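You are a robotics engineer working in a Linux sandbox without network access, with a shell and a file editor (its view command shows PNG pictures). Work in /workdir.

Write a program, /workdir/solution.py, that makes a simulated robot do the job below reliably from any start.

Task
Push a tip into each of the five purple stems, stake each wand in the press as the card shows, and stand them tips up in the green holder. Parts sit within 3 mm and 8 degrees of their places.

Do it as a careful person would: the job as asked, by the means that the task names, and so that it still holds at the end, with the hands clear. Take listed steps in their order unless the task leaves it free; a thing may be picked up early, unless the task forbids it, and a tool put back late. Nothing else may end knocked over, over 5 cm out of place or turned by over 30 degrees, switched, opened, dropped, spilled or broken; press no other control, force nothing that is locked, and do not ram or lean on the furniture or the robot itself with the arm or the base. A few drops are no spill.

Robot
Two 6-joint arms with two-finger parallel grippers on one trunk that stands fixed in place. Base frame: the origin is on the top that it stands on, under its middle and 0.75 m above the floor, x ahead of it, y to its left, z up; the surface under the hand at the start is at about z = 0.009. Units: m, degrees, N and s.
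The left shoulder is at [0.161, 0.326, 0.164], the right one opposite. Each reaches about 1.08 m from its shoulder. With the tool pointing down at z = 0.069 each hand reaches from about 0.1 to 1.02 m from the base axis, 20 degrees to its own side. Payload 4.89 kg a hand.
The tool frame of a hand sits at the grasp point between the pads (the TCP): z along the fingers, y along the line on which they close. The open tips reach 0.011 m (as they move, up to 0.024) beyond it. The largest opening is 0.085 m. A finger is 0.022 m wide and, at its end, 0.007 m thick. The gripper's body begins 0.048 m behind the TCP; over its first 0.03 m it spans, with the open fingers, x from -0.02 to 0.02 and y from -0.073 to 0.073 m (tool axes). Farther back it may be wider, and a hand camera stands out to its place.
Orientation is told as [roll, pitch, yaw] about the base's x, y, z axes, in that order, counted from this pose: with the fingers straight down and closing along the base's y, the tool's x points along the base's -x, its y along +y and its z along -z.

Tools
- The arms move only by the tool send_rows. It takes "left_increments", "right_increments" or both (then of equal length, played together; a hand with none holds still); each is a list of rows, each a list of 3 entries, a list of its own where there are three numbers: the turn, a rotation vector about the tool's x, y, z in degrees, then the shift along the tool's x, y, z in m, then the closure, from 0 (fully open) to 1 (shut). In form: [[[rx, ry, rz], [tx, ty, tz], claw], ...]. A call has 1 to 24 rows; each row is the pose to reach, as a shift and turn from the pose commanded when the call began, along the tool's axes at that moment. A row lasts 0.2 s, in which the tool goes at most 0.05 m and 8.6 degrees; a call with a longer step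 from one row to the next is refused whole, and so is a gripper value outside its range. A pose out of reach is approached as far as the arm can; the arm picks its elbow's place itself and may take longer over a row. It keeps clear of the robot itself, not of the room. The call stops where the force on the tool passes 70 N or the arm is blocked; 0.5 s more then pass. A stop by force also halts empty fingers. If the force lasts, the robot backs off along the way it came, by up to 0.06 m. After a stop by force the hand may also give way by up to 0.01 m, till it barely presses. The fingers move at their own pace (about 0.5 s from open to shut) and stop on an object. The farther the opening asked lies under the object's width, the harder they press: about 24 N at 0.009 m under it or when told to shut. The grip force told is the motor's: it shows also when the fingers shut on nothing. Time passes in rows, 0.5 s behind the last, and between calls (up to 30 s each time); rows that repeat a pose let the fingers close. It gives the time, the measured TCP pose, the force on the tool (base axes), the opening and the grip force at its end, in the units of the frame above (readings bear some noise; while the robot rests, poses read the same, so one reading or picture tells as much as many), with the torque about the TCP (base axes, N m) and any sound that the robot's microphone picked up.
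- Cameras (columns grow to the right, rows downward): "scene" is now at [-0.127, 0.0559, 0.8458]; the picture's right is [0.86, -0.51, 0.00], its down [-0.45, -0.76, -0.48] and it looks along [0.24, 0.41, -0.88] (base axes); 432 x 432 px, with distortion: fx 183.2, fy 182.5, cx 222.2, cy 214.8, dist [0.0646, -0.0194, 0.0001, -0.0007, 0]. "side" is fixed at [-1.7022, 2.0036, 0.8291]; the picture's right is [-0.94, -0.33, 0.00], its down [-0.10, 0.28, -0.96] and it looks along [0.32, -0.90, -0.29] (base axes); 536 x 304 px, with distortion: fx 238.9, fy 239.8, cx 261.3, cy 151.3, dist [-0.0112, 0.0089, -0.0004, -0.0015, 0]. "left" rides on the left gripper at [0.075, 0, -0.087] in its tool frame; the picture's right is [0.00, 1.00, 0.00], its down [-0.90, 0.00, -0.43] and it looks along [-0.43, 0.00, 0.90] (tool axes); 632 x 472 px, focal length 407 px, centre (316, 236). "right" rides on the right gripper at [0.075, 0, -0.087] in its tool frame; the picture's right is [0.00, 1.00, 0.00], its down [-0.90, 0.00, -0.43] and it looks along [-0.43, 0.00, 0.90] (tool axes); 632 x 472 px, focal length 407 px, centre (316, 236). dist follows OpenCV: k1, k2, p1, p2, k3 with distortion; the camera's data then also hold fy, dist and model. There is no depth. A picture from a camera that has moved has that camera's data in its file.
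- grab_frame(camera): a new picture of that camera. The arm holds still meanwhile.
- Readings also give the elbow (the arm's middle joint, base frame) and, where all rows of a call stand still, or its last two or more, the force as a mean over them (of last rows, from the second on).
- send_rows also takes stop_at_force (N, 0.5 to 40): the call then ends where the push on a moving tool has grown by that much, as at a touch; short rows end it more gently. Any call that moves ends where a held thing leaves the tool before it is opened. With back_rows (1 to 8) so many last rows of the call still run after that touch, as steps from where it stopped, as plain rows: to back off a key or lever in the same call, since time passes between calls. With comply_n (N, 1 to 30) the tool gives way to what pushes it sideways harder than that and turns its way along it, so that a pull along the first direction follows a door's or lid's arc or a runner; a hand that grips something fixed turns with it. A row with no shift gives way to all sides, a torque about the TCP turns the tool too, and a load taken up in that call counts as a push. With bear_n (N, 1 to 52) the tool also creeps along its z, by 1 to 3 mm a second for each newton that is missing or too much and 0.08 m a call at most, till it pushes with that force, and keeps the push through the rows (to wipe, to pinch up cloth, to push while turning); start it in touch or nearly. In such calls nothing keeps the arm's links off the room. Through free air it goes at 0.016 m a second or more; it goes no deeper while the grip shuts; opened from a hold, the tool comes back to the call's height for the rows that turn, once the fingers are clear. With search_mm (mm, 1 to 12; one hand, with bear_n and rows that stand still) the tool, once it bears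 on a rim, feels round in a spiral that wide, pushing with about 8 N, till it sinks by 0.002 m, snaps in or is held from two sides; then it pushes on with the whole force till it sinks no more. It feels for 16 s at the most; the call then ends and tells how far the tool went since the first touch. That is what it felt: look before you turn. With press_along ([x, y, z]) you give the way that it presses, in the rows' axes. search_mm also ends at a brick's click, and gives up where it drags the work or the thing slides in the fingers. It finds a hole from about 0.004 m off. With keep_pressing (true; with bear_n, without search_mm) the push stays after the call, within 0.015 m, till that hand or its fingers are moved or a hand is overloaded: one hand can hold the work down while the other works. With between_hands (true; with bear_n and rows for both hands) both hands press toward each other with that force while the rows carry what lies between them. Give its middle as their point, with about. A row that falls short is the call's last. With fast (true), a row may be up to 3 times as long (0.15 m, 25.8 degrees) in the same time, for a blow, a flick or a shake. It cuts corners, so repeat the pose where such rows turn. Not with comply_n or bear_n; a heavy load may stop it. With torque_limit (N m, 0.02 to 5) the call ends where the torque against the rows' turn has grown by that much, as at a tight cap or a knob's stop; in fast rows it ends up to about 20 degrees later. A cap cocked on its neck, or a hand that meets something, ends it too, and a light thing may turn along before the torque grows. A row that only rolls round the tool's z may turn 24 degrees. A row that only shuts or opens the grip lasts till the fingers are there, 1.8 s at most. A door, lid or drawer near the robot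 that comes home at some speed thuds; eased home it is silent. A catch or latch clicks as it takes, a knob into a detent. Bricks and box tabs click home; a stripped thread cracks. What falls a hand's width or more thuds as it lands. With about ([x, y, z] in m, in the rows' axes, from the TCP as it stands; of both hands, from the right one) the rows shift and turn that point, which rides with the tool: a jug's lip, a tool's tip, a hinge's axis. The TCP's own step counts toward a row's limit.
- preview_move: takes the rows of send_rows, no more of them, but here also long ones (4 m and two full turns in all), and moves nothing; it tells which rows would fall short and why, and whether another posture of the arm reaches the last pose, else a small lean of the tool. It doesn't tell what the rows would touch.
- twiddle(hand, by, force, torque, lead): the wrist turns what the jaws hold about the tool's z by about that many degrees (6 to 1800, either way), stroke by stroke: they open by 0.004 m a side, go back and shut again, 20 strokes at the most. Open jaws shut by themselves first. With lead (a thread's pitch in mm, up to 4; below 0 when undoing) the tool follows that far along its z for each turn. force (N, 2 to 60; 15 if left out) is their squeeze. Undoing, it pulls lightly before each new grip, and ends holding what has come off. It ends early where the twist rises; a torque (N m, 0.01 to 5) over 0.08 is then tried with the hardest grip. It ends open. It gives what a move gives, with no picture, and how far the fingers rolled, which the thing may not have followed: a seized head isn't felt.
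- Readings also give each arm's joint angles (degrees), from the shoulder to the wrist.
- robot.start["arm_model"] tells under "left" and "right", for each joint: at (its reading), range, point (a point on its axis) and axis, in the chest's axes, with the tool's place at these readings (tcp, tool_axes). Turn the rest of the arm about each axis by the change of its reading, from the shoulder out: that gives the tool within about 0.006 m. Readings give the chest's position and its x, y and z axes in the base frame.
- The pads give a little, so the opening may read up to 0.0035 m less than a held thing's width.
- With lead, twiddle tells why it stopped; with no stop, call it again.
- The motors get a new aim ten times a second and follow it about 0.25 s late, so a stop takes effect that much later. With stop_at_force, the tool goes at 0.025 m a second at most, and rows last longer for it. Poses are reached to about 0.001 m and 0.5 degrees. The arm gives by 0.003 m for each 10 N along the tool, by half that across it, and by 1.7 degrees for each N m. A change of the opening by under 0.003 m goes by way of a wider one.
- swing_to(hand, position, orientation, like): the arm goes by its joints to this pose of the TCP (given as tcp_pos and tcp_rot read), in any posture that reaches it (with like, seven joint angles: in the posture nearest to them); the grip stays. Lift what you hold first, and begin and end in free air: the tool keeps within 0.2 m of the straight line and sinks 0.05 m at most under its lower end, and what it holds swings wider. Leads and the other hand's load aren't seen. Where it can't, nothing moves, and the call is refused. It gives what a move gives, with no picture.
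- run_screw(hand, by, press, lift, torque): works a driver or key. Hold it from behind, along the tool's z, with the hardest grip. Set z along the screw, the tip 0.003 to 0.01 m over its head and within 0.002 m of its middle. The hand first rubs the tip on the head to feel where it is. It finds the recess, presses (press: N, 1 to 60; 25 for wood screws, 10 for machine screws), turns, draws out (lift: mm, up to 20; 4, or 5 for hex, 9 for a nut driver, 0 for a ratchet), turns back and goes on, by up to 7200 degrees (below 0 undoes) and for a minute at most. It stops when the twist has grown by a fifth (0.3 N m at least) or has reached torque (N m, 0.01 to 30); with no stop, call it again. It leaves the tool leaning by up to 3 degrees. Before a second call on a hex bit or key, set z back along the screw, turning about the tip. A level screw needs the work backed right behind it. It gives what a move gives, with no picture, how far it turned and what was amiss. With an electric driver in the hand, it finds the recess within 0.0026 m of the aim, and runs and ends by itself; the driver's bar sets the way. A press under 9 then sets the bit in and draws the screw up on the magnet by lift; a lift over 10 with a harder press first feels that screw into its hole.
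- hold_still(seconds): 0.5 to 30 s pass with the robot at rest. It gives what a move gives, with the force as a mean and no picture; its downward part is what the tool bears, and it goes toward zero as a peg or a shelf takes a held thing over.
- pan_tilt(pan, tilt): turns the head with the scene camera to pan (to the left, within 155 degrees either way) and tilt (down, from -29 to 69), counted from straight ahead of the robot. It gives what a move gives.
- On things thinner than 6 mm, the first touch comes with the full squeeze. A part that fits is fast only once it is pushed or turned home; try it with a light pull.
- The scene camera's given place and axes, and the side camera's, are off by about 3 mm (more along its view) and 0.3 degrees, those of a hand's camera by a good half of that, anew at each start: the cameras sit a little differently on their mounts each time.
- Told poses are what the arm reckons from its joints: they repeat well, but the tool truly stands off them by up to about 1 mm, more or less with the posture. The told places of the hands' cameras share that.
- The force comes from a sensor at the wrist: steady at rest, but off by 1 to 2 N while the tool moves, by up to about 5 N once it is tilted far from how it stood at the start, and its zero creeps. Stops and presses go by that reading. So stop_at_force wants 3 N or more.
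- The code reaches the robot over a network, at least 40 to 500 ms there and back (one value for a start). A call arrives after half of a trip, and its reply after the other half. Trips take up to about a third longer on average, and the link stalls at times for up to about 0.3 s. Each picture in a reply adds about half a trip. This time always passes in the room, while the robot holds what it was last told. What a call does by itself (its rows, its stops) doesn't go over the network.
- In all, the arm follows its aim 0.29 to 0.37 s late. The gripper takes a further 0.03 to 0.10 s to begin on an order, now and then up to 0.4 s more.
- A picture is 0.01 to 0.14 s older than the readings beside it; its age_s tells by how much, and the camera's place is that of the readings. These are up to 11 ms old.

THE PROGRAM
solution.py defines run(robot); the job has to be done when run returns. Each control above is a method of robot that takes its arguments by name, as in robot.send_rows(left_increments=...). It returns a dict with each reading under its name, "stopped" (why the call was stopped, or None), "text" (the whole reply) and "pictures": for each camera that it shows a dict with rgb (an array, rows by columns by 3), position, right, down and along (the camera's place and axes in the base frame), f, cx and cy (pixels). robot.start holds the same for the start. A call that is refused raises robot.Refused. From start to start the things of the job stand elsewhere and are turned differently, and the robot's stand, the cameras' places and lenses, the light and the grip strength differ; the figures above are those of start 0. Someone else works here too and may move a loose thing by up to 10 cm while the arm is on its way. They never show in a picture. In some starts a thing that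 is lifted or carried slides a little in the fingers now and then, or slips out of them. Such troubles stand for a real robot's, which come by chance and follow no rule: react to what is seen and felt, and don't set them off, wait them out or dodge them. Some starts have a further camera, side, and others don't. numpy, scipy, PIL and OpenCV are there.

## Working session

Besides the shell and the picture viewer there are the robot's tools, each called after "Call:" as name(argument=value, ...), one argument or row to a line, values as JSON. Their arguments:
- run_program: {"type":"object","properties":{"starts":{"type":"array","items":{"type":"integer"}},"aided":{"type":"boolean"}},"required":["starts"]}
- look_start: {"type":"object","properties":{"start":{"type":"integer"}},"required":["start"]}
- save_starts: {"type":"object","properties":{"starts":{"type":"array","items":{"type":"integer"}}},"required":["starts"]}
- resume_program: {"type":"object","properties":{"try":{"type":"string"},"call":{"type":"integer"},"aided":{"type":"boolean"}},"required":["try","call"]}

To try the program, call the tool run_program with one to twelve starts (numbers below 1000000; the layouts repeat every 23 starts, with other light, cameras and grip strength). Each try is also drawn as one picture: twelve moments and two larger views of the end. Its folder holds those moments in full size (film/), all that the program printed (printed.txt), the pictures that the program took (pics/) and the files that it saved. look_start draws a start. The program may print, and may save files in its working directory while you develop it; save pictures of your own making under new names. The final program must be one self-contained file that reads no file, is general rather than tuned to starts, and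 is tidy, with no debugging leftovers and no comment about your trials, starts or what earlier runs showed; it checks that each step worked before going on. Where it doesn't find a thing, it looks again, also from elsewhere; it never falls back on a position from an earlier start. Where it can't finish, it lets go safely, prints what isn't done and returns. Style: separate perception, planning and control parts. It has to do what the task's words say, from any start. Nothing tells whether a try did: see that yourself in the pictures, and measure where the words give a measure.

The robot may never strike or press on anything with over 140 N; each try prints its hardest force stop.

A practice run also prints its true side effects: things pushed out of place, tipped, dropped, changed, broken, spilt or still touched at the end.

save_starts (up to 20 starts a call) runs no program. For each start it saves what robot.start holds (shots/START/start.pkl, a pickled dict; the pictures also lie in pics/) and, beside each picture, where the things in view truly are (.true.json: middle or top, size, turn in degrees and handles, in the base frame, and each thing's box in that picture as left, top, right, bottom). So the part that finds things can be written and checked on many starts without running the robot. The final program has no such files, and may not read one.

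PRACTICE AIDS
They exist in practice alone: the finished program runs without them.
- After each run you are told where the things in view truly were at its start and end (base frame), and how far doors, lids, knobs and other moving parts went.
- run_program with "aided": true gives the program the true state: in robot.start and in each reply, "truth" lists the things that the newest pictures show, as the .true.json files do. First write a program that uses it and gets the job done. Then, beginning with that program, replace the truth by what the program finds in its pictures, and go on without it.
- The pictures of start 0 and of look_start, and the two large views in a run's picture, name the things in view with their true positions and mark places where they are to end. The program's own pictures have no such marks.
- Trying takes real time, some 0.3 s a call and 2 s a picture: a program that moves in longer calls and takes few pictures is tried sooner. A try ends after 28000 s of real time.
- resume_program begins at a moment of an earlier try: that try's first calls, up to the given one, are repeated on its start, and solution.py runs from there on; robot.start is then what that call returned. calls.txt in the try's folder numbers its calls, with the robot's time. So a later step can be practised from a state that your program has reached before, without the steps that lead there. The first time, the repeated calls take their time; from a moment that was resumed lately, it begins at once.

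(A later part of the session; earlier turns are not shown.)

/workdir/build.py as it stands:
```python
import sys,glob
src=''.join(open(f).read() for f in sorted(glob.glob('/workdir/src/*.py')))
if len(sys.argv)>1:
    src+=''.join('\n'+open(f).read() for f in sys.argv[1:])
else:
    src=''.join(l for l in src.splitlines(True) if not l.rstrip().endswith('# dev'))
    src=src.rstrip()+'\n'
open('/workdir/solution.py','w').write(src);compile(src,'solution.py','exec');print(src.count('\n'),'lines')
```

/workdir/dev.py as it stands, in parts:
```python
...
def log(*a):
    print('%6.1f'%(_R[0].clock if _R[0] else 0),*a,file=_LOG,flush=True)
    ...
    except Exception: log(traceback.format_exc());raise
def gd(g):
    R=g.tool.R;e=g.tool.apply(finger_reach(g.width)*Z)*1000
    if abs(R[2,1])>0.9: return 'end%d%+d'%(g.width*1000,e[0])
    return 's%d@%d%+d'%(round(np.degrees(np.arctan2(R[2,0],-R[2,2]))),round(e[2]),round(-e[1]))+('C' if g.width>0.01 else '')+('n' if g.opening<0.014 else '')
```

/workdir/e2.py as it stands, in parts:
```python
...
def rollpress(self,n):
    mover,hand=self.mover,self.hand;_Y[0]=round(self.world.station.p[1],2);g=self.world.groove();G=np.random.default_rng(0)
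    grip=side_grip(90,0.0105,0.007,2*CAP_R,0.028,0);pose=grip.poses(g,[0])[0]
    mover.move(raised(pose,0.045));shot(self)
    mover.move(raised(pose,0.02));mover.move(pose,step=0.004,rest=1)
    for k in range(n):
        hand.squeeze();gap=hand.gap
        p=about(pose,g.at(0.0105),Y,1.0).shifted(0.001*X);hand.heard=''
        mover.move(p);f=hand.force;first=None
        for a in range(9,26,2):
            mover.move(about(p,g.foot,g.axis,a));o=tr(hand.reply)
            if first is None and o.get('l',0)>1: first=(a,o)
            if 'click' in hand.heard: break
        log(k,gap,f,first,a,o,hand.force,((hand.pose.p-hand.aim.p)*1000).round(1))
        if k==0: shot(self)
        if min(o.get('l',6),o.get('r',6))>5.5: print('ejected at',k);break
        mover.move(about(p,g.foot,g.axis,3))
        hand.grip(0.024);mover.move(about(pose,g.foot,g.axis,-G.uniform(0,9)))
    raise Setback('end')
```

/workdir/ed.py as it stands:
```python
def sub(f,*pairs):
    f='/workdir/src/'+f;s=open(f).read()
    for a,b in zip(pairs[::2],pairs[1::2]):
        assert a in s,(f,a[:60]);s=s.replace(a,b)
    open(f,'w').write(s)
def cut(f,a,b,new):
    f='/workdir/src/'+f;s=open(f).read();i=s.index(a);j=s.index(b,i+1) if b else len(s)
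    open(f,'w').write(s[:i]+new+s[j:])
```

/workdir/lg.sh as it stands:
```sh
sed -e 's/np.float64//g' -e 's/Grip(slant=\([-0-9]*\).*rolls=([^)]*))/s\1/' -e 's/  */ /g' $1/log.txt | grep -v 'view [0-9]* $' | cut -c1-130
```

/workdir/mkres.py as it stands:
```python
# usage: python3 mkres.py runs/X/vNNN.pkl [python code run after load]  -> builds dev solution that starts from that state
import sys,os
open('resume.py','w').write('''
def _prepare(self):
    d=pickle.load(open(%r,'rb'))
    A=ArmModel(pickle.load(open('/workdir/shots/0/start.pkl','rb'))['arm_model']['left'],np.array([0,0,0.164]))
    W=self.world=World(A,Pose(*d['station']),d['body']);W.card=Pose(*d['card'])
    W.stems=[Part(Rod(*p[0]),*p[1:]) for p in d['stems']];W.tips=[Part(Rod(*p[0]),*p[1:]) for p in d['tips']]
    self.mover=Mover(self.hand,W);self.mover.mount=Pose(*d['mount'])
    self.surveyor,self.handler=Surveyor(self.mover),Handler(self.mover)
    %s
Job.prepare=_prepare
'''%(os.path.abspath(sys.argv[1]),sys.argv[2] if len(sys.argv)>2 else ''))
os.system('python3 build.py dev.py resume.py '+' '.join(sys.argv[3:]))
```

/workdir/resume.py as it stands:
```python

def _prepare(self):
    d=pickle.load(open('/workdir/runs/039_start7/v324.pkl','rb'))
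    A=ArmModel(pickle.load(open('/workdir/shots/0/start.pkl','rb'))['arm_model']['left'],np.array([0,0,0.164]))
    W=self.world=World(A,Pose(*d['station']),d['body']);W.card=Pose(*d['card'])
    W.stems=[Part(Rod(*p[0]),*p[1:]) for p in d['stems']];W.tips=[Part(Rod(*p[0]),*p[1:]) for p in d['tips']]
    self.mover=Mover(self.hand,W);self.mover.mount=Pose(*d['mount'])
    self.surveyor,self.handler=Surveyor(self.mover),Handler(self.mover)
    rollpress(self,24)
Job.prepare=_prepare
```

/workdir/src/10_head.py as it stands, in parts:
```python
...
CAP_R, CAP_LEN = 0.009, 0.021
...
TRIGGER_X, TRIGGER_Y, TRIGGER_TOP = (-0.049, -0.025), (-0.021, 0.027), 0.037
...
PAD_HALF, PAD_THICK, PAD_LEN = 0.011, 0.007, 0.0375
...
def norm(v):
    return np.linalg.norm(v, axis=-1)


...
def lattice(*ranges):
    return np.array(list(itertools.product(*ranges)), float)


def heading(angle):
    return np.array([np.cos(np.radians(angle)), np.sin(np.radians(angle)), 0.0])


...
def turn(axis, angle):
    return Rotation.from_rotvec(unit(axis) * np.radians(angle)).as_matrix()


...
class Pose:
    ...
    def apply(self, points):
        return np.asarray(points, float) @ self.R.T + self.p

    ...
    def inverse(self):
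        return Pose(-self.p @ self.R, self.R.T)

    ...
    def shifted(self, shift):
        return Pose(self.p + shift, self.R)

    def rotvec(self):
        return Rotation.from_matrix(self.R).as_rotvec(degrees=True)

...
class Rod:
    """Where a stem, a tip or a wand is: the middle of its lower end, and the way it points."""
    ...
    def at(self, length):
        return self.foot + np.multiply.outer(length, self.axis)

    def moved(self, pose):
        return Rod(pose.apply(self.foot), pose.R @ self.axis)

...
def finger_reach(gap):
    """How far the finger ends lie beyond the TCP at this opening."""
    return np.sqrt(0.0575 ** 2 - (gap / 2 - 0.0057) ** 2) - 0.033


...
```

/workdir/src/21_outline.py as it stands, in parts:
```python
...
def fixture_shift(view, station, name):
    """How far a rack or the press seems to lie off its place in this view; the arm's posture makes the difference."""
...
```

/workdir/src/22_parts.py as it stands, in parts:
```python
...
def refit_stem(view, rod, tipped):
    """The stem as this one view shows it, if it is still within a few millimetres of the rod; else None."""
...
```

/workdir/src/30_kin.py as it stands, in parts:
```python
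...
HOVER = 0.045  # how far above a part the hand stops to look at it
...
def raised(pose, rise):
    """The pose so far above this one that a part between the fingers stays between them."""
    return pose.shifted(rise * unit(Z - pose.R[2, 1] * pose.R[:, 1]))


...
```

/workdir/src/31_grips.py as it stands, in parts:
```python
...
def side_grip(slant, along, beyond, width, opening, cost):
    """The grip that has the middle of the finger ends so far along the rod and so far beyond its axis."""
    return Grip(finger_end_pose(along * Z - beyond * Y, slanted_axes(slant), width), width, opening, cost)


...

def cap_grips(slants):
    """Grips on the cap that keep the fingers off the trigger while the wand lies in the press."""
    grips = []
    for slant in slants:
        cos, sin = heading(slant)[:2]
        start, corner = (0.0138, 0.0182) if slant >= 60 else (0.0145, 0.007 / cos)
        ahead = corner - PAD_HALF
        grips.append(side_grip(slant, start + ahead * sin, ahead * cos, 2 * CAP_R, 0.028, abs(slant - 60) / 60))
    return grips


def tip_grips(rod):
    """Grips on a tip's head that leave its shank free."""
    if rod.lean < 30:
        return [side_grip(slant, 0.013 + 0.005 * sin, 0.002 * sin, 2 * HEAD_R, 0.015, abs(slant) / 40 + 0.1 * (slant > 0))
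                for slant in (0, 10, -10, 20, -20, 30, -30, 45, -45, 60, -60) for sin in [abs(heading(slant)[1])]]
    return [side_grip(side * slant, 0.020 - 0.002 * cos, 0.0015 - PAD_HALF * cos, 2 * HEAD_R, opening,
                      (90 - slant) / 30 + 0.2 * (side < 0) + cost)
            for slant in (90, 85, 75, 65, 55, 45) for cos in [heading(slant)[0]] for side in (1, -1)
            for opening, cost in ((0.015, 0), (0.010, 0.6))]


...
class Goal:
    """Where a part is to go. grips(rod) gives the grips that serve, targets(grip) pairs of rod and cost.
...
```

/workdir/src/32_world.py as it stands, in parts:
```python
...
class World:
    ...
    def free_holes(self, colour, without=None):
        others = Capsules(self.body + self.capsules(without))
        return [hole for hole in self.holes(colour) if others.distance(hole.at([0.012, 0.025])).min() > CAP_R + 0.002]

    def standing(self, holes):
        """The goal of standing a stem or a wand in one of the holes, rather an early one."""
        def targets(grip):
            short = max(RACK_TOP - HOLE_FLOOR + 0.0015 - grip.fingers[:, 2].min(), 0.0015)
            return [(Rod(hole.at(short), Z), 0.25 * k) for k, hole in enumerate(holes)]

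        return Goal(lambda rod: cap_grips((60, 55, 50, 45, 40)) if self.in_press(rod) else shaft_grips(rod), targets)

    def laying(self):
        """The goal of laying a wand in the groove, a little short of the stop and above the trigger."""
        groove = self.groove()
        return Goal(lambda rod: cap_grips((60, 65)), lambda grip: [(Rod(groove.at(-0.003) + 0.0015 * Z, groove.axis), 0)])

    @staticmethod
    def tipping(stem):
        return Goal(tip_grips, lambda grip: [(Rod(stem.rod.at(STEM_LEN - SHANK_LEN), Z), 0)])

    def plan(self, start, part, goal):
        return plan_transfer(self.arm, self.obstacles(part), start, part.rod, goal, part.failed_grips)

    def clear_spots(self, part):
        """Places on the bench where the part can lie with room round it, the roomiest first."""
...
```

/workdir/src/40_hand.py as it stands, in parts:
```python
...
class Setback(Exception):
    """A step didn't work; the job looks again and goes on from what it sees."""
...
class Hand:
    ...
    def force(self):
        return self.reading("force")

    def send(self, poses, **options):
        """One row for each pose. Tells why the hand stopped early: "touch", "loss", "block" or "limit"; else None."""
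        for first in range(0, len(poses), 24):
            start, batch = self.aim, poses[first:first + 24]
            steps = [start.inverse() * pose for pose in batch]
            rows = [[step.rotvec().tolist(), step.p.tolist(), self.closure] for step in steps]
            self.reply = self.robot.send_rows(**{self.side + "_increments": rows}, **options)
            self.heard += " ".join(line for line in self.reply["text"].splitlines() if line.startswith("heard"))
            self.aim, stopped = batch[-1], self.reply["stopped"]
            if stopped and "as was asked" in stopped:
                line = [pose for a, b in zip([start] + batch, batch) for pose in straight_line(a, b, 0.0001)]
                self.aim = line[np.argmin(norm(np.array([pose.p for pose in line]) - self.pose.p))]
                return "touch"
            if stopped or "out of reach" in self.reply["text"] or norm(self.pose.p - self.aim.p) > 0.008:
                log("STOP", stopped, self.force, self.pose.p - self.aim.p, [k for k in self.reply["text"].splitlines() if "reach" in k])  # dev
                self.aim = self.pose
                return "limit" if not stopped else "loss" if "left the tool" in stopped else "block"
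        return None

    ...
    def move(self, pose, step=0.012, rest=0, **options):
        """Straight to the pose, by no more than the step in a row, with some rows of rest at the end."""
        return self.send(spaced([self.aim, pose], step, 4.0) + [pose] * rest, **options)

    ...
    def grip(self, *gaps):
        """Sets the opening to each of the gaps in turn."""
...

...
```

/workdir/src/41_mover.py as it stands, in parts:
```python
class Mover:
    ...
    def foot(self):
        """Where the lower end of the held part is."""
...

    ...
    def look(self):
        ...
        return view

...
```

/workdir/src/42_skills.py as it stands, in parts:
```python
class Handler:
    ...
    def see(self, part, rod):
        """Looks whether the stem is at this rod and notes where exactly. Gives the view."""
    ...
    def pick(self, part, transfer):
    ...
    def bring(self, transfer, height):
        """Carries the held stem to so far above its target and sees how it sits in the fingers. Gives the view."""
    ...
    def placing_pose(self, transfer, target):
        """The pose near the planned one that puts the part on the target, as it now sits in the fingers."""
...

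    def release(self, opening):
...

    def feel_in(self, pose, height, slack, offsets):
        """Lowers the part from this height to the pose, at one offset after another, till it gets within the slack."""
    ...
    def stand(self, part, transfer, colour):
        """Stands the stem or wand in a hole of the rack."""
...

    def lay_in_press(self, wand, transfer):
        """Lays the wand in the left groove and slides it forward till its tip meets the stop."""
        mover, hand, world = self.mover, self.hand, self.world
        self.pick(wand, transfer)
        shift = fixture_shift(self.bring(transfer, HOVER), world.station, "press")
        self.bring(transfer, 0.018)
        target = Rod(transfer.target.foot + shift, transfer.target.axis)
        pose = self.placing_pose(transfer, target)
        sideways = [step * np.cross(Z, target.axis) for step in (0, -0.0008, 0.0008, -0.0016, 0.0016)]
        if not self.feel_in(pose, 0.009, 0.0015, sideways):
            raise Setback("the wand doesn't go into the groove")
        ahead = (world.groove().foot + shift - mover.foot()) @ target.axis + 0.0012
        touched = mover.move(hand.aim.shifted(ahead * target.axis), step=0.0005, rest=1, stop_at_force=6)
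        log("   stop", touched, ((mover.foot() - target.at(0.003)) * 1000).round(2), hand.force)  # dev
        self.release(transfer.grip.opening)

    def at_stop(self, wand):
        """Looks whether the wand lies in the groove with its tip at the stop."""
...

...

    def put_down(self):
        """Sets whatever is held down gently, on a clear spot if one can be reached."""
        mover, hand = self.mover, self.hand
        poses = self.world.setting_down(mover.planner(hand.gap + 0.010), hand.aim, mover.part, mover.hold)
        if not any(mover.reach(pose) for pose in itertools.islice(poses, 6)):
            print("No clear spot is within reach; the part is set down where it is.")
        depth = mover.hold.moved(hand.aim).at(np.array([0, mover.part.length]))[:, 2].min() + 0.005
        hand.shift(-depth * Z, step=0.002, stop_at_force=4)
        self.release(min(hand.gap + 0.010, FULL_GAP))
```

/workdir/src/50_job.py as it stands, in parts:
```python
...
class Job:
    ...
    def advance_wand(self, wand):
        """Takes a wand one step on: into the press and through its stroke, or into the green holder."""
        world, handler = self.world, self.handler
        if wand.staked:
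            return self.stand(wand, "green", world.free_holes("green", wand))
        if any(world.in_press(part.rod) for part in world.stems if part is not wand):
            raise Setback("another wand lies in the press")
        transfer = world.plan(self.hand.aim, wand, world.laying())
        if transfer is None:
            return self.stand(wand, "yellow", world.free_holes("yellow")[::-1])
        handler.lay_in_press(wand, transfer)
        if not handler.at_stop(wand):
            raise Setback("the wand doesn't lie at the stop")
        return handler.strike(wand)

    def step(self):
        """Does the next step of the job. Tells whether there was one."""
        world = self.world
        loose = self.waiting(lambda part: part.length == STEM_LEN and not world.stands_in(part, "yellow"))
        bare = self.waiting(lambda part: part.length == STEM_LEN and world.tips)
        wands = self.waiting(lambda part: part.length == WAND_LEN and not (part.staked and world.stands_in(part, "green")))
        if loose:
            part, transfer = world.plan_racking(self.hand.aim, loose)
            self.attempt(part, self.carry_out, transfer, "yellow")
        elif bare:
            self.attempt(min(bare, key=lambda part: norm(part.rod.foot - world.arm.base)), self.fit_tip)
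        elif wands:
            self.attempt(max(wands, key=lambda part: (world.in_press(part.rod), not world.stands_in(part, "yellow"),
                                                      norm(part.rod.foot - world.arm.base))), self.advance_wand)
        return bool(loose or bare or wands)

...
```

Call:
resume_program(
  try="039_start7",
  call=324,
  aided=true,
)

```text
start 7: the program ran to its end; ended at 727 s after 1 calls; force stops 0; side effects: none; picture: runs/042_start7/film.png
truly, at the start (base frame, m): purple stem middle [0.341, 0.767, 0.027], turned 75.0 degrees; purple stem middle [0.167, 0.585, 0.027], turned -52.0 degrees; purple stem middle [0.369, 0.625, 0.027], turned 92.0 degrees; purple stem middle [0.447, 0.626, 0.027], turned 137.0 degrees; purple stem middle [0.387, 0.582, 0.027], turned 159.0 degrees; doe foot tip middle [0.226, 0.725, 0.028], turned 90.0 degrees; doe foot tip middle [0.268, 0.725, 0.028], turned 90.0 degrees; doe foot tip middle [0.31, 0.725, 0.028], turned 90.0 degrees; doe foot tip middle [0.352, 0.725, 0.028], turned 90.0 degrees; doe foot tip middle [0.394, 0.725, 0.028], turned 90.0 degrees; batch press air lever middle [0.486, 0.17, 0.044], turned to 0.0 degrees (shut 90.0, open 0.0)
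truly, at the end (base frame, m): purple stem middle [0.268, 0.085, 0.038], turned -5.0 degrees; purple stem middle [0.226, 0.655, 0.038], turned -66.0 degrees; purple stem middle [0.394, 0.655, 0.038], turned 90.0 degrees; purple stem middle [0.226, 0.384, 0.046], turned -90.0 degrees; purple stem middle [0.227, 0.085, 0.038], turned 57.0 degrees; doe foot tip middle [0.261, 0.384, 0.046], turned -94.0 degrees; batch press trigger middle [0.213, 0.373, 0.035], slid to -0.0 (shut 0.0, open 0.003); left staking pin middle [0.25, 0.439, 0.046], slid to -0.0 (shut 0.0, open 0.006); right staking pin middle [0.25, 0.306, 0.046], slid to -0.0 (shut 0.0, open 0.006); batch press air lever middle [0.486, 0.17, 0.044], turned to 0.0 degrees (shut 90.0, open 0.0); sample set leaflet middle [0.249, 0.558, -0.207], turned -90.0 degrees; staking card middle [0.594, 0.595, 0.12], turned -90.0 degrees
truly, parts that move: batch press air lever turns from 90 (shut) to 0 (open) degrees: 0 at the start, 0 to 0 on the way, 0 at the end; batch press trigger slides from 0 (shut) to 3 (open) mm: -0 at the start, -0 to -0 on the way, -0 at the end; left staking pin slides from 0 (shut) to 6 (open) mm: -0 at the start, -0 to -0 on the way, -0 at the end; right staking pin slides from 0 (shut) to 6 (open) mm: -0 at the start, -0 to -0 on the way, -0 at the end
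Stopping: the arm was blocked.
Not done: of five stems, 1 lack a tip, 3 aren't staked and 3 don't stand in the green holder.
```

```bash
cd /workdir; cat runs/042_start7/log.txt | tr -d "',:" | sed 's/  */ /g'; ls runs/042_start7/pics
```

```text
 726.5 STOP None [0.8 0.1 0.2] [ 0.00900065 -0.00014998 0.00080295] ["left hand out of reach approached as far as the arm can row 5 (row 5 the arm would meet the robots body; short by 0.003 m and 4.0 degrees)"]
 726.5 PRINT Stopping the arm was blocked.
 726.5 PRINT Not done of five stems 1 lack a tip 3 arent staked and 3 dont stand in the green holder.
375_left.json
375_left.png
```

```bash
cd /workdir && sed -i "s/side_grip(90,0.0105,0.007,/side_grip(65,0.0203,0.0047,/; s/about(pose,g.at(0.0105),Y,1.0)/about(pose,g.at(0.016),Y,1.5)/" e2.py && python3 mkres.py runs/039_start7/v324.pkl "rollpress(self,24)" e2.py
```

```text
2171 lines
```

Call:
resume_program(
  try="039_start7",
  call=324,
  aided=true,
)

```text
start 7: the program ran to its end; ended at 747 s after 19 calls; force stops 0; side effects: batch wand is still touched; picture: runs/043_start7/film.png
truly, at the start (base frame, m): purple stem middle [0.341, 0.767, 0.027], turned 75.0 degrees; purple stem middle [0.167, 0.585, 0.027], turned -52.0 degrees; purple stem middle [0.369, 0.625, 0.027], turned 92.0 degrees; purple stem middle [0.447, 0.626, 0.027], turned 137.0 degrees; purple stem middle [0.387, 0.582, 0.027], turned 159.0 degrees; doe foot tip middle [0.226, 0.725, 0.028], turned 90.0 degrees; doe foot tip middle [0.268, 0.725, 0.028], turned 90.0 degrees; doe foot tip middle [0.31, 0.725, 0.028], turned 90.0 degrees; doe foot tip middle [0.352, 0.725, 0.028], turned 90.0 degrees; doe foot tip middle [0.394, 0.725, 0.028], turned 90.0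 degrees; batch press air lever middle [0.486, 0.17, 0.044], turned to 0.0 degrees (shut 90.0, open 0.0)
truly, at the end (base frame, m): purple stem middle [0.268, 0.085, 0.038], turned -5.0 degrees; purple stem middle [0.226, 0.655, 0.038], turned -66.0 degrees; purple stem middle [0.394, 0.655, 0.038], turned 90.0 degrees; purple stem middle [0.226, 0.388, 0.047], turned -97.0 degrees; purple stem middle [0.227, 0.085, 0.038], turned 57.0 degrees; batch press trigger middle [0.213, 0.373, 0.035], slid to -0.0 (shut 0.0, open 0.003); left staking pin middle [0.25, 0.439, 0.046], slid to -0.0 (shut 0.0, open 0.006); right staking pin middle [0.25, 0.306, 0.046], slid to -0.0 (shut 0.0, open 0.006); batch press air lever middle [0.486, 0.17, 0.044], turned to 0.0 degrees (shut 90.0, open 0.0); sample set leaflet middle [0.249, 0.558, -0.207], turned -90.0 degrees; staking card middle [0.594, 0.595, 0.12], turned -90.0 degrees
truly, parts that move: batch press air lever turns from 90 (shut) to 0 (open) degrees: 0 at the start, 0 to 0 on the way, 0 at the end; batch press trigger slides from 0 (shut) to 3 (open) mm: -0 at the start, -0 to 1.6 on the way, -0 at the end; left staking pin slides from 0 (shut) to 6 (open) mm: -0 at the start, -0 to 4.2 on the way, -0 at the end; right staking pin slides from 0 (shut) to 6 (open) mm: -0 at the start, -0 to 5.5 on the way, -0 at the end
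Stopping: the arm was blocked.
Not done: of five stems, 1 lack a tip, 3 aren't staked and 3 don't stand in the green holder.
```

```bash
cd /workdir; cat runs/043_start7/log.txt | tr -d "',:" | sed 's/  */ /g'; ls runs/043_start7/pics
```

```text
 741.2 0 0.0182 [-1.7 0.8 2.1] (17 {w [-23 16 46 91] t 1.3 l 4.0 r 5.5}) 25 {w [-23 17 46 90] t 1.6 l 4.2 r 5.1} [ 1.2 -14.9 1. ] [-1.4 6.8 1.1]
 746.8 STOP None [ 1.7 -12.3 13.3] [-0.00091316 0.00890684 0.00257664] []
 746.8 PRINT Stopping the arm was blocked.
 746.8 PRINT Not done of five stems 1 lack a tip 3 arent staked and 3 dont stand in the green holder.
375_left.json
375_left.png
377_left.json
377_left.png
391_left.json
391_left.png
```

```bash
cd /workdir && cat runs/043_start7/trace.txt | cut -c1-140; ls runs/043_start7/film; python3 - <<'E'
import cv2,glob,numpy as np
fs=sorted(glob.glob('runs/043_start7/film/*.png'))
ims=[cv2.imread(f) for f in ['runs/043_start7/pics/391_left.png',fs[-1],fs[-2]]]
cv2.imwrite('pics/a.png',np.hstack([cv2.resize(i,(int(i.shape[1]*440/i.shape[0]),440)) for i in ims]))
E
```

```text
1 725.8 1 [229.8 385.  107.6] [0.2, -25.1, 179.9] [1.7, 0.5, -0.4] 0.0277 0.1 
3 727.3 3 [229.5 384.9  82.4] [0.3, -24.7, 179.9] [1.3, 0.6, 0.4] 0.0277 0.1 
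4 729.5 7 [229.4 385.1  62.4] [0.3, -24.6, 179.9] [1.3, 0.8, 0.0] 0.0277 0.1 
5 730.9 2 [229.4 385.1  62.4] [0.3, -24.6, 179.9] [0.9, 1.0, -0.1] 0.0182 24.9 
6 731.9 1 [230.5 384.6  62.7] [0.3, -26.1, 179.9] [-1.7, 0.8, 2.1] 0.0182 24.8 
7 733.3 3 [230.8 382.   62.6] [-9.9, -26.1, -175.6] [-3.3, 0.1, 2.0] 0.0182 24.3 
8 734.2 1 [230.9 381.5  62.5] [-12.0, -25.7, -174.6] [-2.5, 2.4, 1.4] 0.0182 24.8 
9 735.3 1 [231.  382.   62.2] [-13.6, -25.8, -173.9] [-2.8, -0.3, 1.8] 0.0182 24.9 
10 736.3 1 [230.6 382.9  62.4] [-13.6, -25.7, -174.0] [-0.8, -2.5, 1.5] 0.0182 24.9 
11 737.3 1 [230.5 383.2  62. ] [-13.7, -25.3, -174.4] [0.1, -4.6, 0.6] 0.0182 24.7 
12 738.2 1 [230.5 383.4  62.1] [-13.9, -25.3, -174.3] [0.3, -9.7, 1.0] 0.0182 24.7 
13 739.2 1 [230.6 383.6  61.9] [-13.9, -25.2, -174.4] [2.0, -11.4, 1.1] 0.0182 24.5 
14 740.2 1 [230.3 383.9  62.1] [-14.1, -25.1, -174.4] [1.8, -12.4, 1.0] 0.0182 25.0 
15 741.2 1 [229.9 384.5  61.7] [-14.2, -25.1, -174.4] [1.2, -14.9, 1.0] 0.0182 24.9 
17 743.4 6 [229.6 391.7  62.5] [9.8, -25.6, 174.6] [-0.3, -12.7, 2.1] 0.0186 24.6 
18 745.4 1 [229.6 391.1  62.3] [9.8, -25.6, 174.7] [1.4, 1.2, -0.3] 0.0239 0.1 
19 746.8 3 [228.9 395.5  65.1] [17.3, -22.6, 171.4] [1.7, -12.3, 13.3] 0.022 0.0 
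00_725s.png
01_725s.png
02_725s.png
03_725s.png
04_725s.png
05_725s.png
06_747s.png
07_747s.png
08_747s.png
09_747s.png
10_747s.png
11_747s.png
```

View /workdir/pics/a.png

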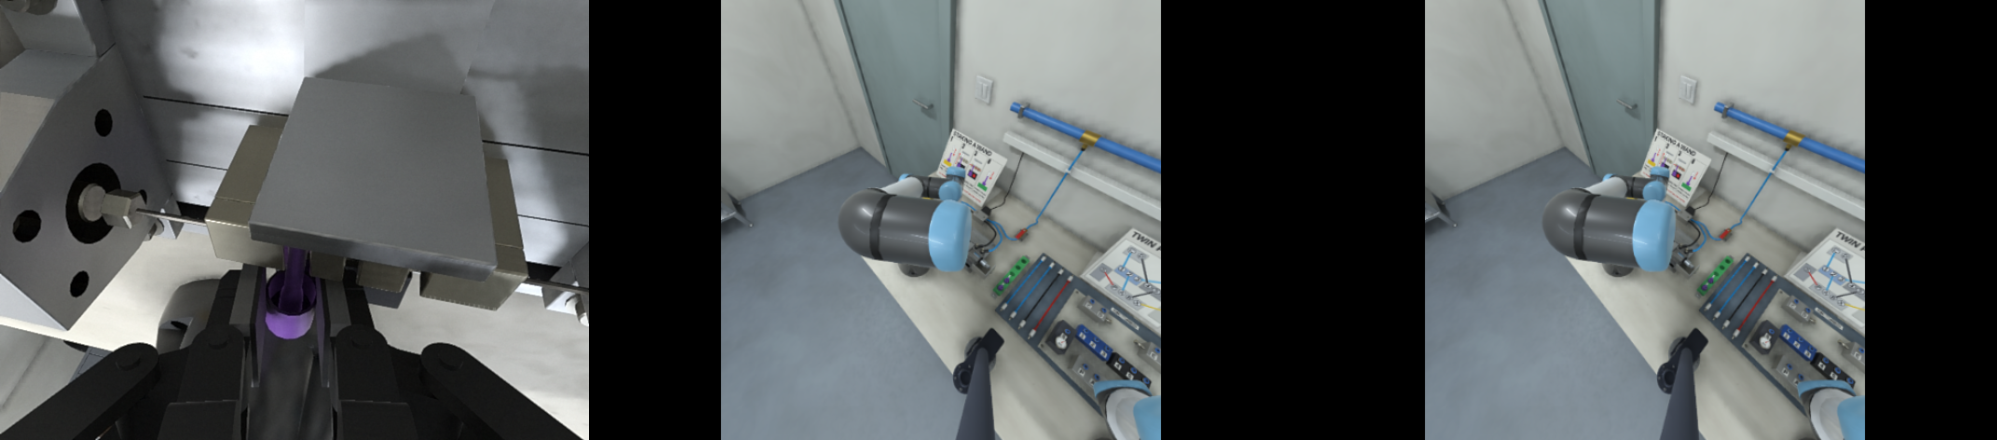

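```bash
cd /workdir && sed -n '/^def finger_points/,$p' src/30_kin.py | head -250
```

```text
def finger_points(gap):
    """Points over both fingers, in the tool's frame."""
    end, inner = finger_reach(gap), gap / 2
    depths = np.r_[np.arange(0, 0.02, 0.0025), np.linspace(0.02, PAD_LEN, 5)]
    one = np.r_[lattice(np.linspace(-PAD_HALF, PAD_HALF, 7), [inner, inner + PAD_THICK], end - depths),
                lattice(np.linspace(-0.007, 0.007, 4), [inner + 0.013], end - 0.006 - depths)]
    return np.r_[one, one * [1, -1, 1]]


@functools.lru_cache(256)
def body_spheres(gap):
    """Spheres (x, y, z, radius) over the finger linkage, the body and the camera, in the tool's frame."""
    end, inner = finger_reach(gap), gap / 2
    knuckle = (0.056 + 0.11 * gap, -0.067 - 0.28 * gap)
    outer_link = np.linspace((inner + 0.025, end - 0.050), knuckle, 7)
    inner_link = np.linspace((inner + 0.008, end - 0.044), (0.013, -0.077), 7)
    spheres = []
    for link in (outer_link, inner_link):
        for k, (y, z) in enumerate(link):
            half = 0.008 if k < 2 else 0.013
            spheres += [(x, side * y, z, 0.009) for x in (-half, 0, half) for side in (-1, 1)]
    spheres += [(0, y, -0.068, 0.022) for y in (-0.018, 0, 0.018)]
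    spheres += [(0.022 * heading(a)[0], 0.022 * heading(a)[1], -0.112, 0.019) for a in range(0, 360, 45)]
    spheres += [(0, 0, z, 0.040) for z in (-0.13, -0.15)]
    spheres += [(-0.046, y, z, 0.016) for y in (-0.008, 0.008) for z in (-0.092, -0.113)]
    spheres += [(0.082, y, -0.099, 0.021) for y in (-0.012, 0.012)] + [(0.052, 0, -0.113, 0.014)]
    return np.array(spheres)


def capsule_spheres(capsules):
    return np.concatenate([np.c_[np.linspace(a, b, n), np.full(n, r)]
                           for a, b, r in capsules for n in [2 + int(norm(b - a) / r)]])


class Capsules:
    def __init__(self, capsules):
        self.starts, self.ends, self.radii = (np.array(part, float) for part in zip(*capsules))

    def distance(self, points):
        middle = points.mean(0)
        rough = segment_distance(middle[None], self.starts, self.ends)[0] - self.radii
        near = rough <= max(norm(points - middle).max() + 0.05, rough.min())
        return (segment_distance(points, self.starts[near], self.ends[near]) - self.radii[near]).min(1)


def part_capsules(rod, length):
    """Capsules round a tip, a stem or a wand, told apart by their length."""
    if length == TIP_LEN:
        return [(rod.at(HEAD_R), rod.at(length - HEAD_R), HEAD_R)]
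    return [(rod.at(0.005), rod.at(CAP_LEN - 0.005), CAP_R + 0.001), (rod.at(CAP_LEN), rod.at(length - 0.002), SHAFT_R)]


class Obstacles:
    """The station, the card, the loose parts and the rest of the robot, as a distance field."""

    def __init__(self, station, card, capsules=()):
        self.station = station
        boxes = PRESS_BOXES + ROOM_BOXES + MIRRORED_BOXES
        boxes = boxes + [(a, b, -d, -c, e, f) for a, b, c, d, e, f in MIRRORED_BOXES]
        for y in RACK_Y.values():
            boxes.append((*RACK_X, y - RACK_HALF, y + RACK_HALF, 0, RACK_TOP))
            boxes.append((RACK_X[0] - 0.024, RACK_X[1] + 0.024, y - 0.012, y + 0.012, 0, 0.002))
            boxes.append((RACK_X[0] - 0.018, RACK_X[1] + 0.018, y - 0.005, y + 0.005, 0, 0.005))
        self.boxes = np.array(boxes, float)
        tubes = SUPPLY_TUBES + MIRRORED_TUBES + [(radius, np.multiply(way, (1, -1, 1))) for radius, way in MIRRORED_TUBES]
        tubes = [(station.apply(a), station.apply(b), radius) for radius, way in tubes for a, b in zip(way, way[1:])]
        self.capsules = Capsules(tubes + list(capsules))
        self.card_face = card * Pose(np.zeros(3), turn(Y, angle_between(Z, (CARD_RISE[0], 0, CARD_RISE[1]))))
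        self.card_box = np.array([[-0.002, 0.06, -CARD_HALF - 0.005, CARD_HALF + 0.005, 0, norm(CARD_RISE) + 0.004]])

    def distance(self, points):
        local = self.station.local(points)
        middle = local.mean(0)
        rough = box_distance(middle[None], self.boxes)[0]
        near = rough <= max(norm(local - middle).max() + 0.05, rough.min())
        return np.minimum.reduce([box_distance(local, self.boxes[near]).min(1), self.capsules.distance(points),
                                  box_distance(self.card_face.local(points), self.card_box)[:, 0]])


class Planner:
    """Judges poses and finds ways for one arm among given obstacles."""

    BODY_MARGIN, ARM_MARGIN, SHOULDER_MARGIN = 0.003, 0.012, 0.026

    def __init__(self, arm, obstacles, gap, load=(), caution=0.0):
        self.arm, self.obstacles, self.guard = arm, obstacles, self.SHOULDER_MARGIN + caution
        self.fingers, self.body = finger_points(gap), body_spheres(gap)
        self.load = capsule_spheres(load) if load else None

    def rooms(self, pose):
        """The least room round the fingers, and round the rest of hand and arm; below zero where it can't be."""
        q = self.arm.joints(pose)
        if q is None:
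            return -1.0, -1.0
        body, radii = pose.apply(self.body[:, :3]), self.body[:, 3]
        room = (self.obstacles.distance(body) - radii).min() - self.BODY_MARGIN
        if room < -0.004:
            return room, room
        fingers, links = pose.apply(self.fingers), self.arm.links(q)
        limb = capsule_spheres(links[3:])
        return self.obstacles.distance(fingers).min(), min(
            room,
            (self.obstacles.distance(limb[:, :3]) - limb[:, 3]).min() - self.ARM_MARGIN,
            (Capsules(links[3:5]).distance(body) - radii).min() - self.ARM_MARGIN,
            (Capsules(links[:3]).distance(body) - radii).min() - self.guard,
            Capsules(links[:3]).distance(fingers).min() - self.guard)

    def load_room(self, pose):
        if self.load is None:
            return np.inf
        return (self.obstacles.distance(pose.apply(self.load[:, :3])) - self.load[:, 3]).min()

    def clearance(self, pose):
        return min(*self.rooms(pose), self.load_room(pose))

    def fitting(self, poses):
        """Those of the poses in which the corners of the pads are free; a quick first test."""
        corners = self.fingers[np.abs(self.fingers[:, 0]) == PAD_HALF][::13]
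        rooms = self.obstacles.distance(np.concatenate([pose.apply(corners) for pose in poses])) if poses else []
        return list(itertools.compress(poses, np.reshape(rooms, (-1, len(corners))).min(1) > 0.001))

    def strain(self, pose):
        """Zero in a comfortable posture, about one for each joint at its limit."""
        q = self.arm.joints(pose)
        slack = np.degrees(np.minimum(q - self.arm.LOW, self.arm.HIGH - q))
        return float((np.clip(1 - slack / [20, 15, 8, 15, 25, 12], 0, 1) ** 2).sum())

    def cost(self, pose, rise):
        """How awkward it is to come down to the pose from so far above it; infinite where that can't be done."""
        rooms, strain = np.full(2, np.inf), 0.0
        for share in (0, 1, 0.25, 0.6):
            stop = raised(pose, share * rise)
            rooms = np.minimum(rooms, self.rooms(stop))
            if rooms.min() < 0.001:
                return np.inf
            strain = max(strain, self.strain(stop))
        return 1.5 * (np.clip(1 - rooms / (0.005, 0.008), 0, 1) ** 2).sum() + strain

    def travel(self, start, goal):
        """The cost of the joints' way between two poses."""
        q0, q1 = self.arm.joints(start), self.arm.joints(goal)
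        return 0.0 if q0 is None else 0.1 * norm(q1 - q0)

    def lookouts(self, target, bearing, tilt, distance):
        """Free poses from which the camera sees the target from about this bearing and tilt, the nearest first."""
        changes = lattice(range(-45, 46, 15), (0, -10, 10, -20), (0, 0.04, 0.08))
        for swing, lean, back in changes[np.argsort(np.abs(changes) @ (1, 1.6, 450), kind="stable")]:
            pose = camera_pose(target, bearing + swing, tilt + lean, distance + back)
            if self.clearance(pose) > 0.012 and self.strain(pose) < 0.5:
                yield pose

    def _free(self, poses, margin):
        """Whether the arm gets along the poses smoothly and with this much room."""
        if any(self.clearance(poses[k]) < margin for k in sorted(range(len(poses)), key=lambda k: k % 8)):
            return False
        joints = [self.arm.joints(pose) for pose in poses]
        return all(q is not None for q in joints) and np.degrees(np.abs(np.diff(joints, axis=0))).max() < 12

    def _swing(self, start, goal, margin):
        """Free poses from start to goal, turned as the joints would turn them, in a line or in an arc; or None."""
        q0, q1 = self.arm.joints(start), self.arm.joints(goal)
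        shares = np.linspace(0, 1, 2 + int(max(norm(goal.p - start.p) / 0.008, np.degrees(np.abs(q1 - q0)).max() / 2.5)))
        arc = [self.arm.pose(q0 + share * (q1 - q0)) for share in shares]
        line = [Pose(start.p + share * (goal.p - start.p), pose.R) for share, pose in zip(shares, arc)]
        arc = [Pose(np.r_[a.p[:2], max(a.p[2], b.p[2])], a.R) for a, b in zip(arc, line)]
        return next((poses for poses in (line, arc) if self._free(poses, margin)), None)

    def _retreats(self, pose, margin):
        """Straight legs from the pose to where there is more room, the roomiest first."""
        ways = [Z, -pose.R[:, 2]] + [unit(heading(angle) + rise * Z) for angle in range(0, 360, 45) for rise in (0.2, 1.5)]
        ends = sorted((pose.shifted(far * way) for way in ways for far in (0.03, 0.08)), key=self.clearance, reverse=True)
        legs = (straight_line(pose, end) for end in ends if self.clearance(end) > 0.004)
        return list(itertools.islice((leg for leg in legs if self._free(leg, margin)), 4))

    def _detour(self, outs, ins):
        """Legs out along one retreat and in along another, by way of poses picked by chance; or None."""
        chance = np.random.default_rng(0)
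        trees = [[leg] for leg in outs], [[leg] for leg in ins]
        q0, q1 = (self.arm.joints(legs[0][-1]) for legs in (outs, ins))
        for tried in range(400):
            via = self.arm.pose(q0 + chance.random() * (q1 - q0) + chance.normal(0, 0.15 + tried / 1000, 6))
            if self.clearance(via) < 0.012:
                continue
            ways = []
            for tree in trees:
                for legs in sorted(tree, key=lambda legs: self.travel(legs[-1][-1], via))[:2]:
                    swing = self._swing(legs[-1][-1], via, 0.004)
                    if swing:
                        tree.append(legs + [swing])
                        ways.append(tree[-1])
                        break
            if len(ways) == 2:
                return ways[0] + [leg[::-1] for leg in ways[1][::-1]]
        return None

    def way(self, start, goal):
        """Legs of poses from start to goal: up, across and down, no higher than needed. None if there is no way."""
        low, top = sorted((start.p[2], goal.p[2]))
        levels = [low] + [top + rise for rise in (0, 0.02, 0.04, 0.07, 0.10, 0.14, 0.19, 0.25)]
        tightest = {start: min(self.clearance(start) - 0.001, 0.0), goal: -0.001}

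        @functools.lru_cache(None)
        def rising(pose, level, margin):
            leg = straight_line(pose, raised(pose, max(level - pose.p[2], 0)))
            return leg if self.clearance(leg[-1]) >= margin and self._free(leg, tightest[pose]) else None

        for margin, level in itertools.product((0.009, 0.004), levels):
            up, down = rising(start, level, margin), rising(goal, level, margin)
            swing = up and down and self._swing(up[-1], down[-1], margin)
            if swing:
                return [up, swing, down[::-1]]
        outs, ins = (self._retreats(pose, tightest[pose]) for pose in (start, goal))
        return self._detour(outs, ins) if outs and ins else None


def raised(pose, rise):
    """The pose so far above this one that a part between the fingers stays between them."""
    return pose.shifted(rise * unit(Z - pose.R[2, 1] * pose.R[:, 1]))


def carried(pose, rod, goal, hinge=None):
    """Where the pose gets to if it goes along with the rod to the goal, turned only about the hinge if there is one."""
    twist = np.cross(rod.axis, goal.axis)
    twist = twist if hinge is None else (twist @ hinge) * hinge
    axes = turn(twist, np.degrees(np.arctan2(norm(twist), rod.axis @ goal.axis)))
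    return Pose(goal.foot + axes @ (pose.p - rod.foot), axes @ pose.R)


def probes(radius):
    """Level offsets at which to try a hole: none at first, then two rings."""
    return [np.zeros(3)] + [size * radius * heading(angle + 30 * size) for size in (1, 2) for angle in range(0, 360, 60)]


def camera_pose(target, bearing, tilt, distance):
    """The tool's pose when its camera faces the target from this bearing, so far tilted from the vertical."""
    cos, sin = heading(tilt)[:2]
    along, right = -sin * heading(bearing) - cos * Z, np.cross(heading(bearing), Z)
    axes = np.c_[right, np.cross(along, right), along] @ CAMERA_MOUNT.R.T
    return Pose(target - distance * along - axes @ CAMERA_MOUNT.p, axes)
```

```bash
cd /workdir && cat ed.py && cat > x.py <<'E'
from ed import *
cut('src/31_grips.py','def cap_grips(slants):','def tip_grips','''def cap_grips():
    """Grips on the cap that keep the fingers off the trigger while the wand lies in the press."""
    grips = []
    for slant in (60, 55, 50, 45, 40):
        cos, sin = heading(slant)[:2]
        start, corner = (0.0138, 0.0182) if slant == 60 else (0.0145, 0.007 / cos)
        ahead = corner - PAD_HALF
        grips.append(side_grip(slant, start + ahead * sin, ahead * cos, 2 * CAP_R, 0.028, (60 - slant) / 60))
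    return grips


def staking_grips():
    """Grips on the cap, so deep that the fingers trip the trigger just as the wand lies flat in the groove."""
    return [side_grip(65, 0.0203, 0.0072, 2 * CAP_R, 0.028, 0), side_grip(60, 0.0200, 0.0064, 2 * CAP_R, 0.028, 0.5)]


''')
sub('src/32_world.py','cap_grips((60, 55, 50, 45, 40))','cap_grips()')
cut('src/32_world.py','    def laying(self):','    @staticmethod','''    def laying(self):
        """The goal of holding a wand over the groove, tip down and a little short of the stop."""
        rod = Rod(self.groove().at(-0.0025) + 0.008 * Z, self.station.R @ turn(Y, 4) @ X)
        return Goal(lambda _: staking_grips(), lambda _: [(rod, 0)])

''')
cut('src/42_skills.py','    def lay_in_press(self','    def put_down','''    def stake(self, wand, transfer):
        """Takes the wand through its one stroke. It is held meanwhile, as a loose one may jump out of the groove."""
        self.pick(wand, transfer)
        shift = fixture_shift(self.bring(transfer, HOVER), self.world.station, "press")
        self.bring(transfer, 0.014)
        press, groove = self.world.station.shifted(shift), self.world.groove()
        self.lay_in_groove(transfer, press, Rod(transfer.target.foot + shift, transfer.target.axis))
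        self.slide_to_stop(Rod(groove.foot + shift, groove.axis))
        self.strike(wand, press)
        self.release(transfer.grip.opening)
        self.see(wand, groove)

    def lay_in_groove(self, transfer, press, target):
        """Lowers the wand into the left groove till the fingers are just above the trigger."""
        pose = self.placing_pose(transfer, target)
        pose = raised(pose, 0.0012 - height_over_trigger(press.inverse() * pose))
        if not self.feel_in(pose, 0.007, 0.0015, [step * press.R[:, 1] for step in (0, -0.0008, 0.0008, -0.0016, 0.0016)]):
            raise Setback("the wand doesn't go into the groove")

    def slide_to_stop(self, groove):
        """Slides the wand forward till its tip is felt to bear on the stop, just where it should."""
        mover, hand, rest = self.mover, self.hand, self.hand.force
        short = (groove.foot - mover.foot()) @ groove.axis
        for step in [(short + 0.0008) * groove.axis - 0.001 * Z] + [0.0006 * groove.axis] * 6:
            mover.move(hand.aim.shifted(step), step=0.0007, rest=1, stop_at_force=12)
            log("   stop", ((mover.foot() - groove.foot) * 1000).round(2), (hand.force - rest).round(1))  # dev
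            if (rest - hand.force) @ groove.axis > 3.5 and -0.001 < (mover.foot() - groove.foot) @ groove.axis < 0.003:
                return
        raise Setback("the tip doesn't meet the stop")

    def strike(self, wand, press):
        """Presses the trigger with the fingers till it clicks, and lets it up again."""
        mover, hand, start = self.mover, self.hand, self.hand.aim
        height, hand.heard = height_over_trigger(press.inverse() * hand.pose), ""
        refit_stem(mover.look(), mover.hold.moved(hand.pose), True)  # dev
        for depth in np.arange(0.0022, 0.007, 0.0006):
            mover.move(raised(start, -height - depth), step=0.0007, stop_at_force=15)
            log("   strike", round(depth * 1000, 1), round(1000 * height_over_trigger(press.inverse() * hand.pose), 1), hand.force, hand.heard, live(hand.reply, press))  # dev
            if "click" in hand.heard or hand.force[2] > 20:
                break
        wand.staked = "click" in hand.heard or height_over_trigger(press.inverse() * hand.pose) < -0.0013
        mover.move(raised(start, 0.0005 - height).shifted(-0.0008 * press.R[:, 0]), step=0.001, rest=1)
        if not wand.staked:
            raise Setback("the trigger doesn't go down")

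''')
sub('src/31_grips.py','''@functools.lru_cache(None)
def rolled''','''def height_over_trigger(pose):
    """How far the ends of the fingers that hold a cap are above the trigger; the pose is in the station's frame."""
    ends = pose.apply(lattice(np.linspace(-PAD_HALF, PAD_HALF, 100), [0], [finger_reach(2 * CAP_R)]))
    return ends[ends[:, 0] < TRIGGER_X[1], 2].min(initial=ends[:, 2].max()) - TRIGGER_TOP


@functools.lru_cache(None)
def rolled''')
sub('src/50_job.py','''        handler.lay_in_press(wand, transfer)
        if not handler.at_stop(wand):
            raise Setback("the wand doesn't lie at the stop")
        return handler.strike(wand)
''','''        return self.handler.stake(wand, transfer)
''','''        world, handler = self.world, self.handler
        if wand.staked''','''        world = self.world
        if wand.staked''')
sub('src/40_hand.py','''            if stopped or "out of reach" in self.reply["text"] or norm(self.pose.p - self.aim.p) > 0.008:''','''            miss = self.aim.inverse() * self.pose
            if stopped or "out of reach" in self.reply["text"] or norm(miss.p) > 0.008 or norm(miss.rotvec()) > 4:''')
sub('dev.py','def gd(g):','''def live(r,press):
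    o=''
    for t in r.get('truth') or []:
        if t['name']=='purple stem' and abs(t['centre'][1]-press.p[1])<0.1: o+=' w%s t%s'%(np.round((np.array(t['centre'])-(0.25,round(press.p[1],2),0))*1000).astype(int),t.get('tilt'))
        if t.get('moves')=='slides': o+=' %s=%.1f'%(t['name'][0],t['now']*1000)
    return o
def gd(g):''')
E
python3 x.py && cat >> e2.py <<'E'
def restake(self,n):
    W=self.world;w=[p for p in W.stems if p.lost][0];self.handler.see(w,W.groove())
    for k in range(n):
        self.stand(w,'yellow',W.free_holes('yellow')[k%2+1:])
        self.handler.stake(w,W.plan(self.hand.aim,w,W.laying()))
    raise Setback('end')
E
python3 mkres.py runs/039_start7/v324.pkl "restake(self,3)" e2.py
```

```text
def sub(f,*pairs):
    f='/workdir/src/'+f;s=open(f).read()
    for a,b in zip(pairs[::2],pairs[1::2]):
        assert a in s,(f,a[:60]);s=s.replace(a,b)
    open(f,'w').write(s)
def cut(f,a,b,new):
    f='/workdir/src/'+f;s=open(f).read();i=s.index(a);j=s.index(b,i+1) if b else len(s)
    open(f,'w').write(s[:i]+new+s[j:])
2171 linesTraceback (most recent call last):
  File "/workdir/x.py", line 2, in <module>
    cut('src/31_grips.py','def cap_grips(slants):','def tip_grips','''def cap_grips():
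    ~~~^^^^^^^^^^^^^^^^^^^^^^^^^^^^^^^^^^^^^^^^^^^^^^^^^^^^^^^^^^^^^^^^^^^^^^^^^^^^^^^
        """Grips on the cap that keep the fingers off the trigger while the wand lies in the press."""
        ^^^^^^^^^^^^^^^^^^^^^^^^^^^^^^^^^^^^^^^^^^^^^^^^^^^^^^^^^^^^^^^^^^^^^^^^^^^^^^^^^^^^^^^^^^^^^^
    ...<13 lines>...
    
    
    ''')
    ^^^^
  File "/workdir/ed.py", line 7, in cut
    f='/workdir/src/'+f;s=open(f).read();i=s.index(a);j=s.index(b,i+1) if b else len(s)
                          ~~~~^^^
FileNotFoundError: [Errno 2] No such file or directory: '/workdir/src/src/31_grips.py'
```

Call:
resume_program(
  try="039_start7",
  call=324,
  aided=true,
)

```text
start 7: the program crashed; ended at 725 s after 0 calls; force stops 0; side effects: none; picture: runs/044_start7/film.png
truly, at the start (base frame, m): purple stem middle [0.341, 0.767, 0.027], turned 75.0 degrees; purple stem middle [0.167, 0.585, 0.027], turned -52.0 degrees; purple stem middle [0.369, 0.625, 0.027], turned 92.0 degrees; purple stem middle [0.447, 0.626, 0.027], turned 137.0 degrees; purple stem middle [0.387, 0.582, 0.027], turned 159.0 degrees; doe foot tip middle [0.226, 0.725, 0.028], turned 90.0 degrees; doe foot tip middle [0.268, 0.725, 0.028], turned 90.0 degrees; doe foot tip middle [0.31, 0.725, 0.028], turned 90.0 degrees; doe foot tip middle [0.352, 0.725, 0.028], turned 90.0 degrees; doe foot tip middle [0.394, 0.725, 0.028], turned 90.0 degrees; batch press air lever middle [0.486, 0.17, 0.044], turned to 0.0 degrees (shut 90.0, open 0.0)
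truly, at the end (base frame, m): purple stem middle [0.268, 0.085, 0.038], turned -5.0 degrees; purple stem middle [0.226, 0.655, 0.038], turned -66.0 degrees; purple stem middle [0.394, 0.655, 0.038], turned 90.0 degrees; purple stem middle [0.226, 0.384, 0.046], turned -90.0 degrees; purple stem middle [0.227, 0.085, 0.038], turned 57.0 degrees; doe foot tip middle [0.261, 0.384, 0.046], turned -94.0 degrees; batch press trigger middle [0.213, 0.373, 0.035], slid to -0.0 (shut 0.0, open 0.003); left staking pin middle [0.25, 0.439, 0.046], slid to -0.0 (shut 0.0, open 0.006); right staking pin middle [0.25, 0.306, 0.046], slid to -0.0 (shut 0.0, open 0.006); batch press air lever middle [0.486, 0.17, 0.044], turned to 0.0 degrees (shut 90.0, open 0.0); sample set leaflet middle [0.249, 0.558, -0.207], turned -90.0 degrees; staking card middle [0.594, 0.595, 0.12], turned -90.0 degrees
truly, parts that move: batch press air lever turns from 90 (shut) to 0 (open) degrees: 0 at the start, 0 to 0 on the way, 0 at the end; batch press trigger slides from 0 (shut) to 3 (open) mm: -0 at the start, -0 to -0 on the way, -0 at the end; left staking pin slides from 0 (shut) to 6 (open) mm: -0 at the start, -0 to -0 on the way, -0 at the end; right staking pin slides from 0 (shut) to 6 (open) mm: -0 at the start, -0 to -0 on the way, -0 at the end
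Traceback (most recent call last):
  File "solution.py", line 2097, in run
    try: _run(_R[0])
         ~~~~^^^^^^^
  File "solution.py", line 2050, in run
    job.prepare()
    ~~~~~~~~~~~^^
  File "solution.py", line 2112, in _prepare
    restake(self,3)
    ^^^^^^^
NameError: name 'restake' is not defined
```

```bash
cd /workdir; ./lg.sh runs/044_start7 | grep -v ' line\|shift'
```

```text
 0.0 Traceback (most recent call last):
 try: _run(_R[0])
 ~~~~^^^^^^^
 job.prepare()
 ~~~~~~~~~~~^^
 restake(self,3)
 ^^^^^^^
NameError: name 'restake' is not defined
```

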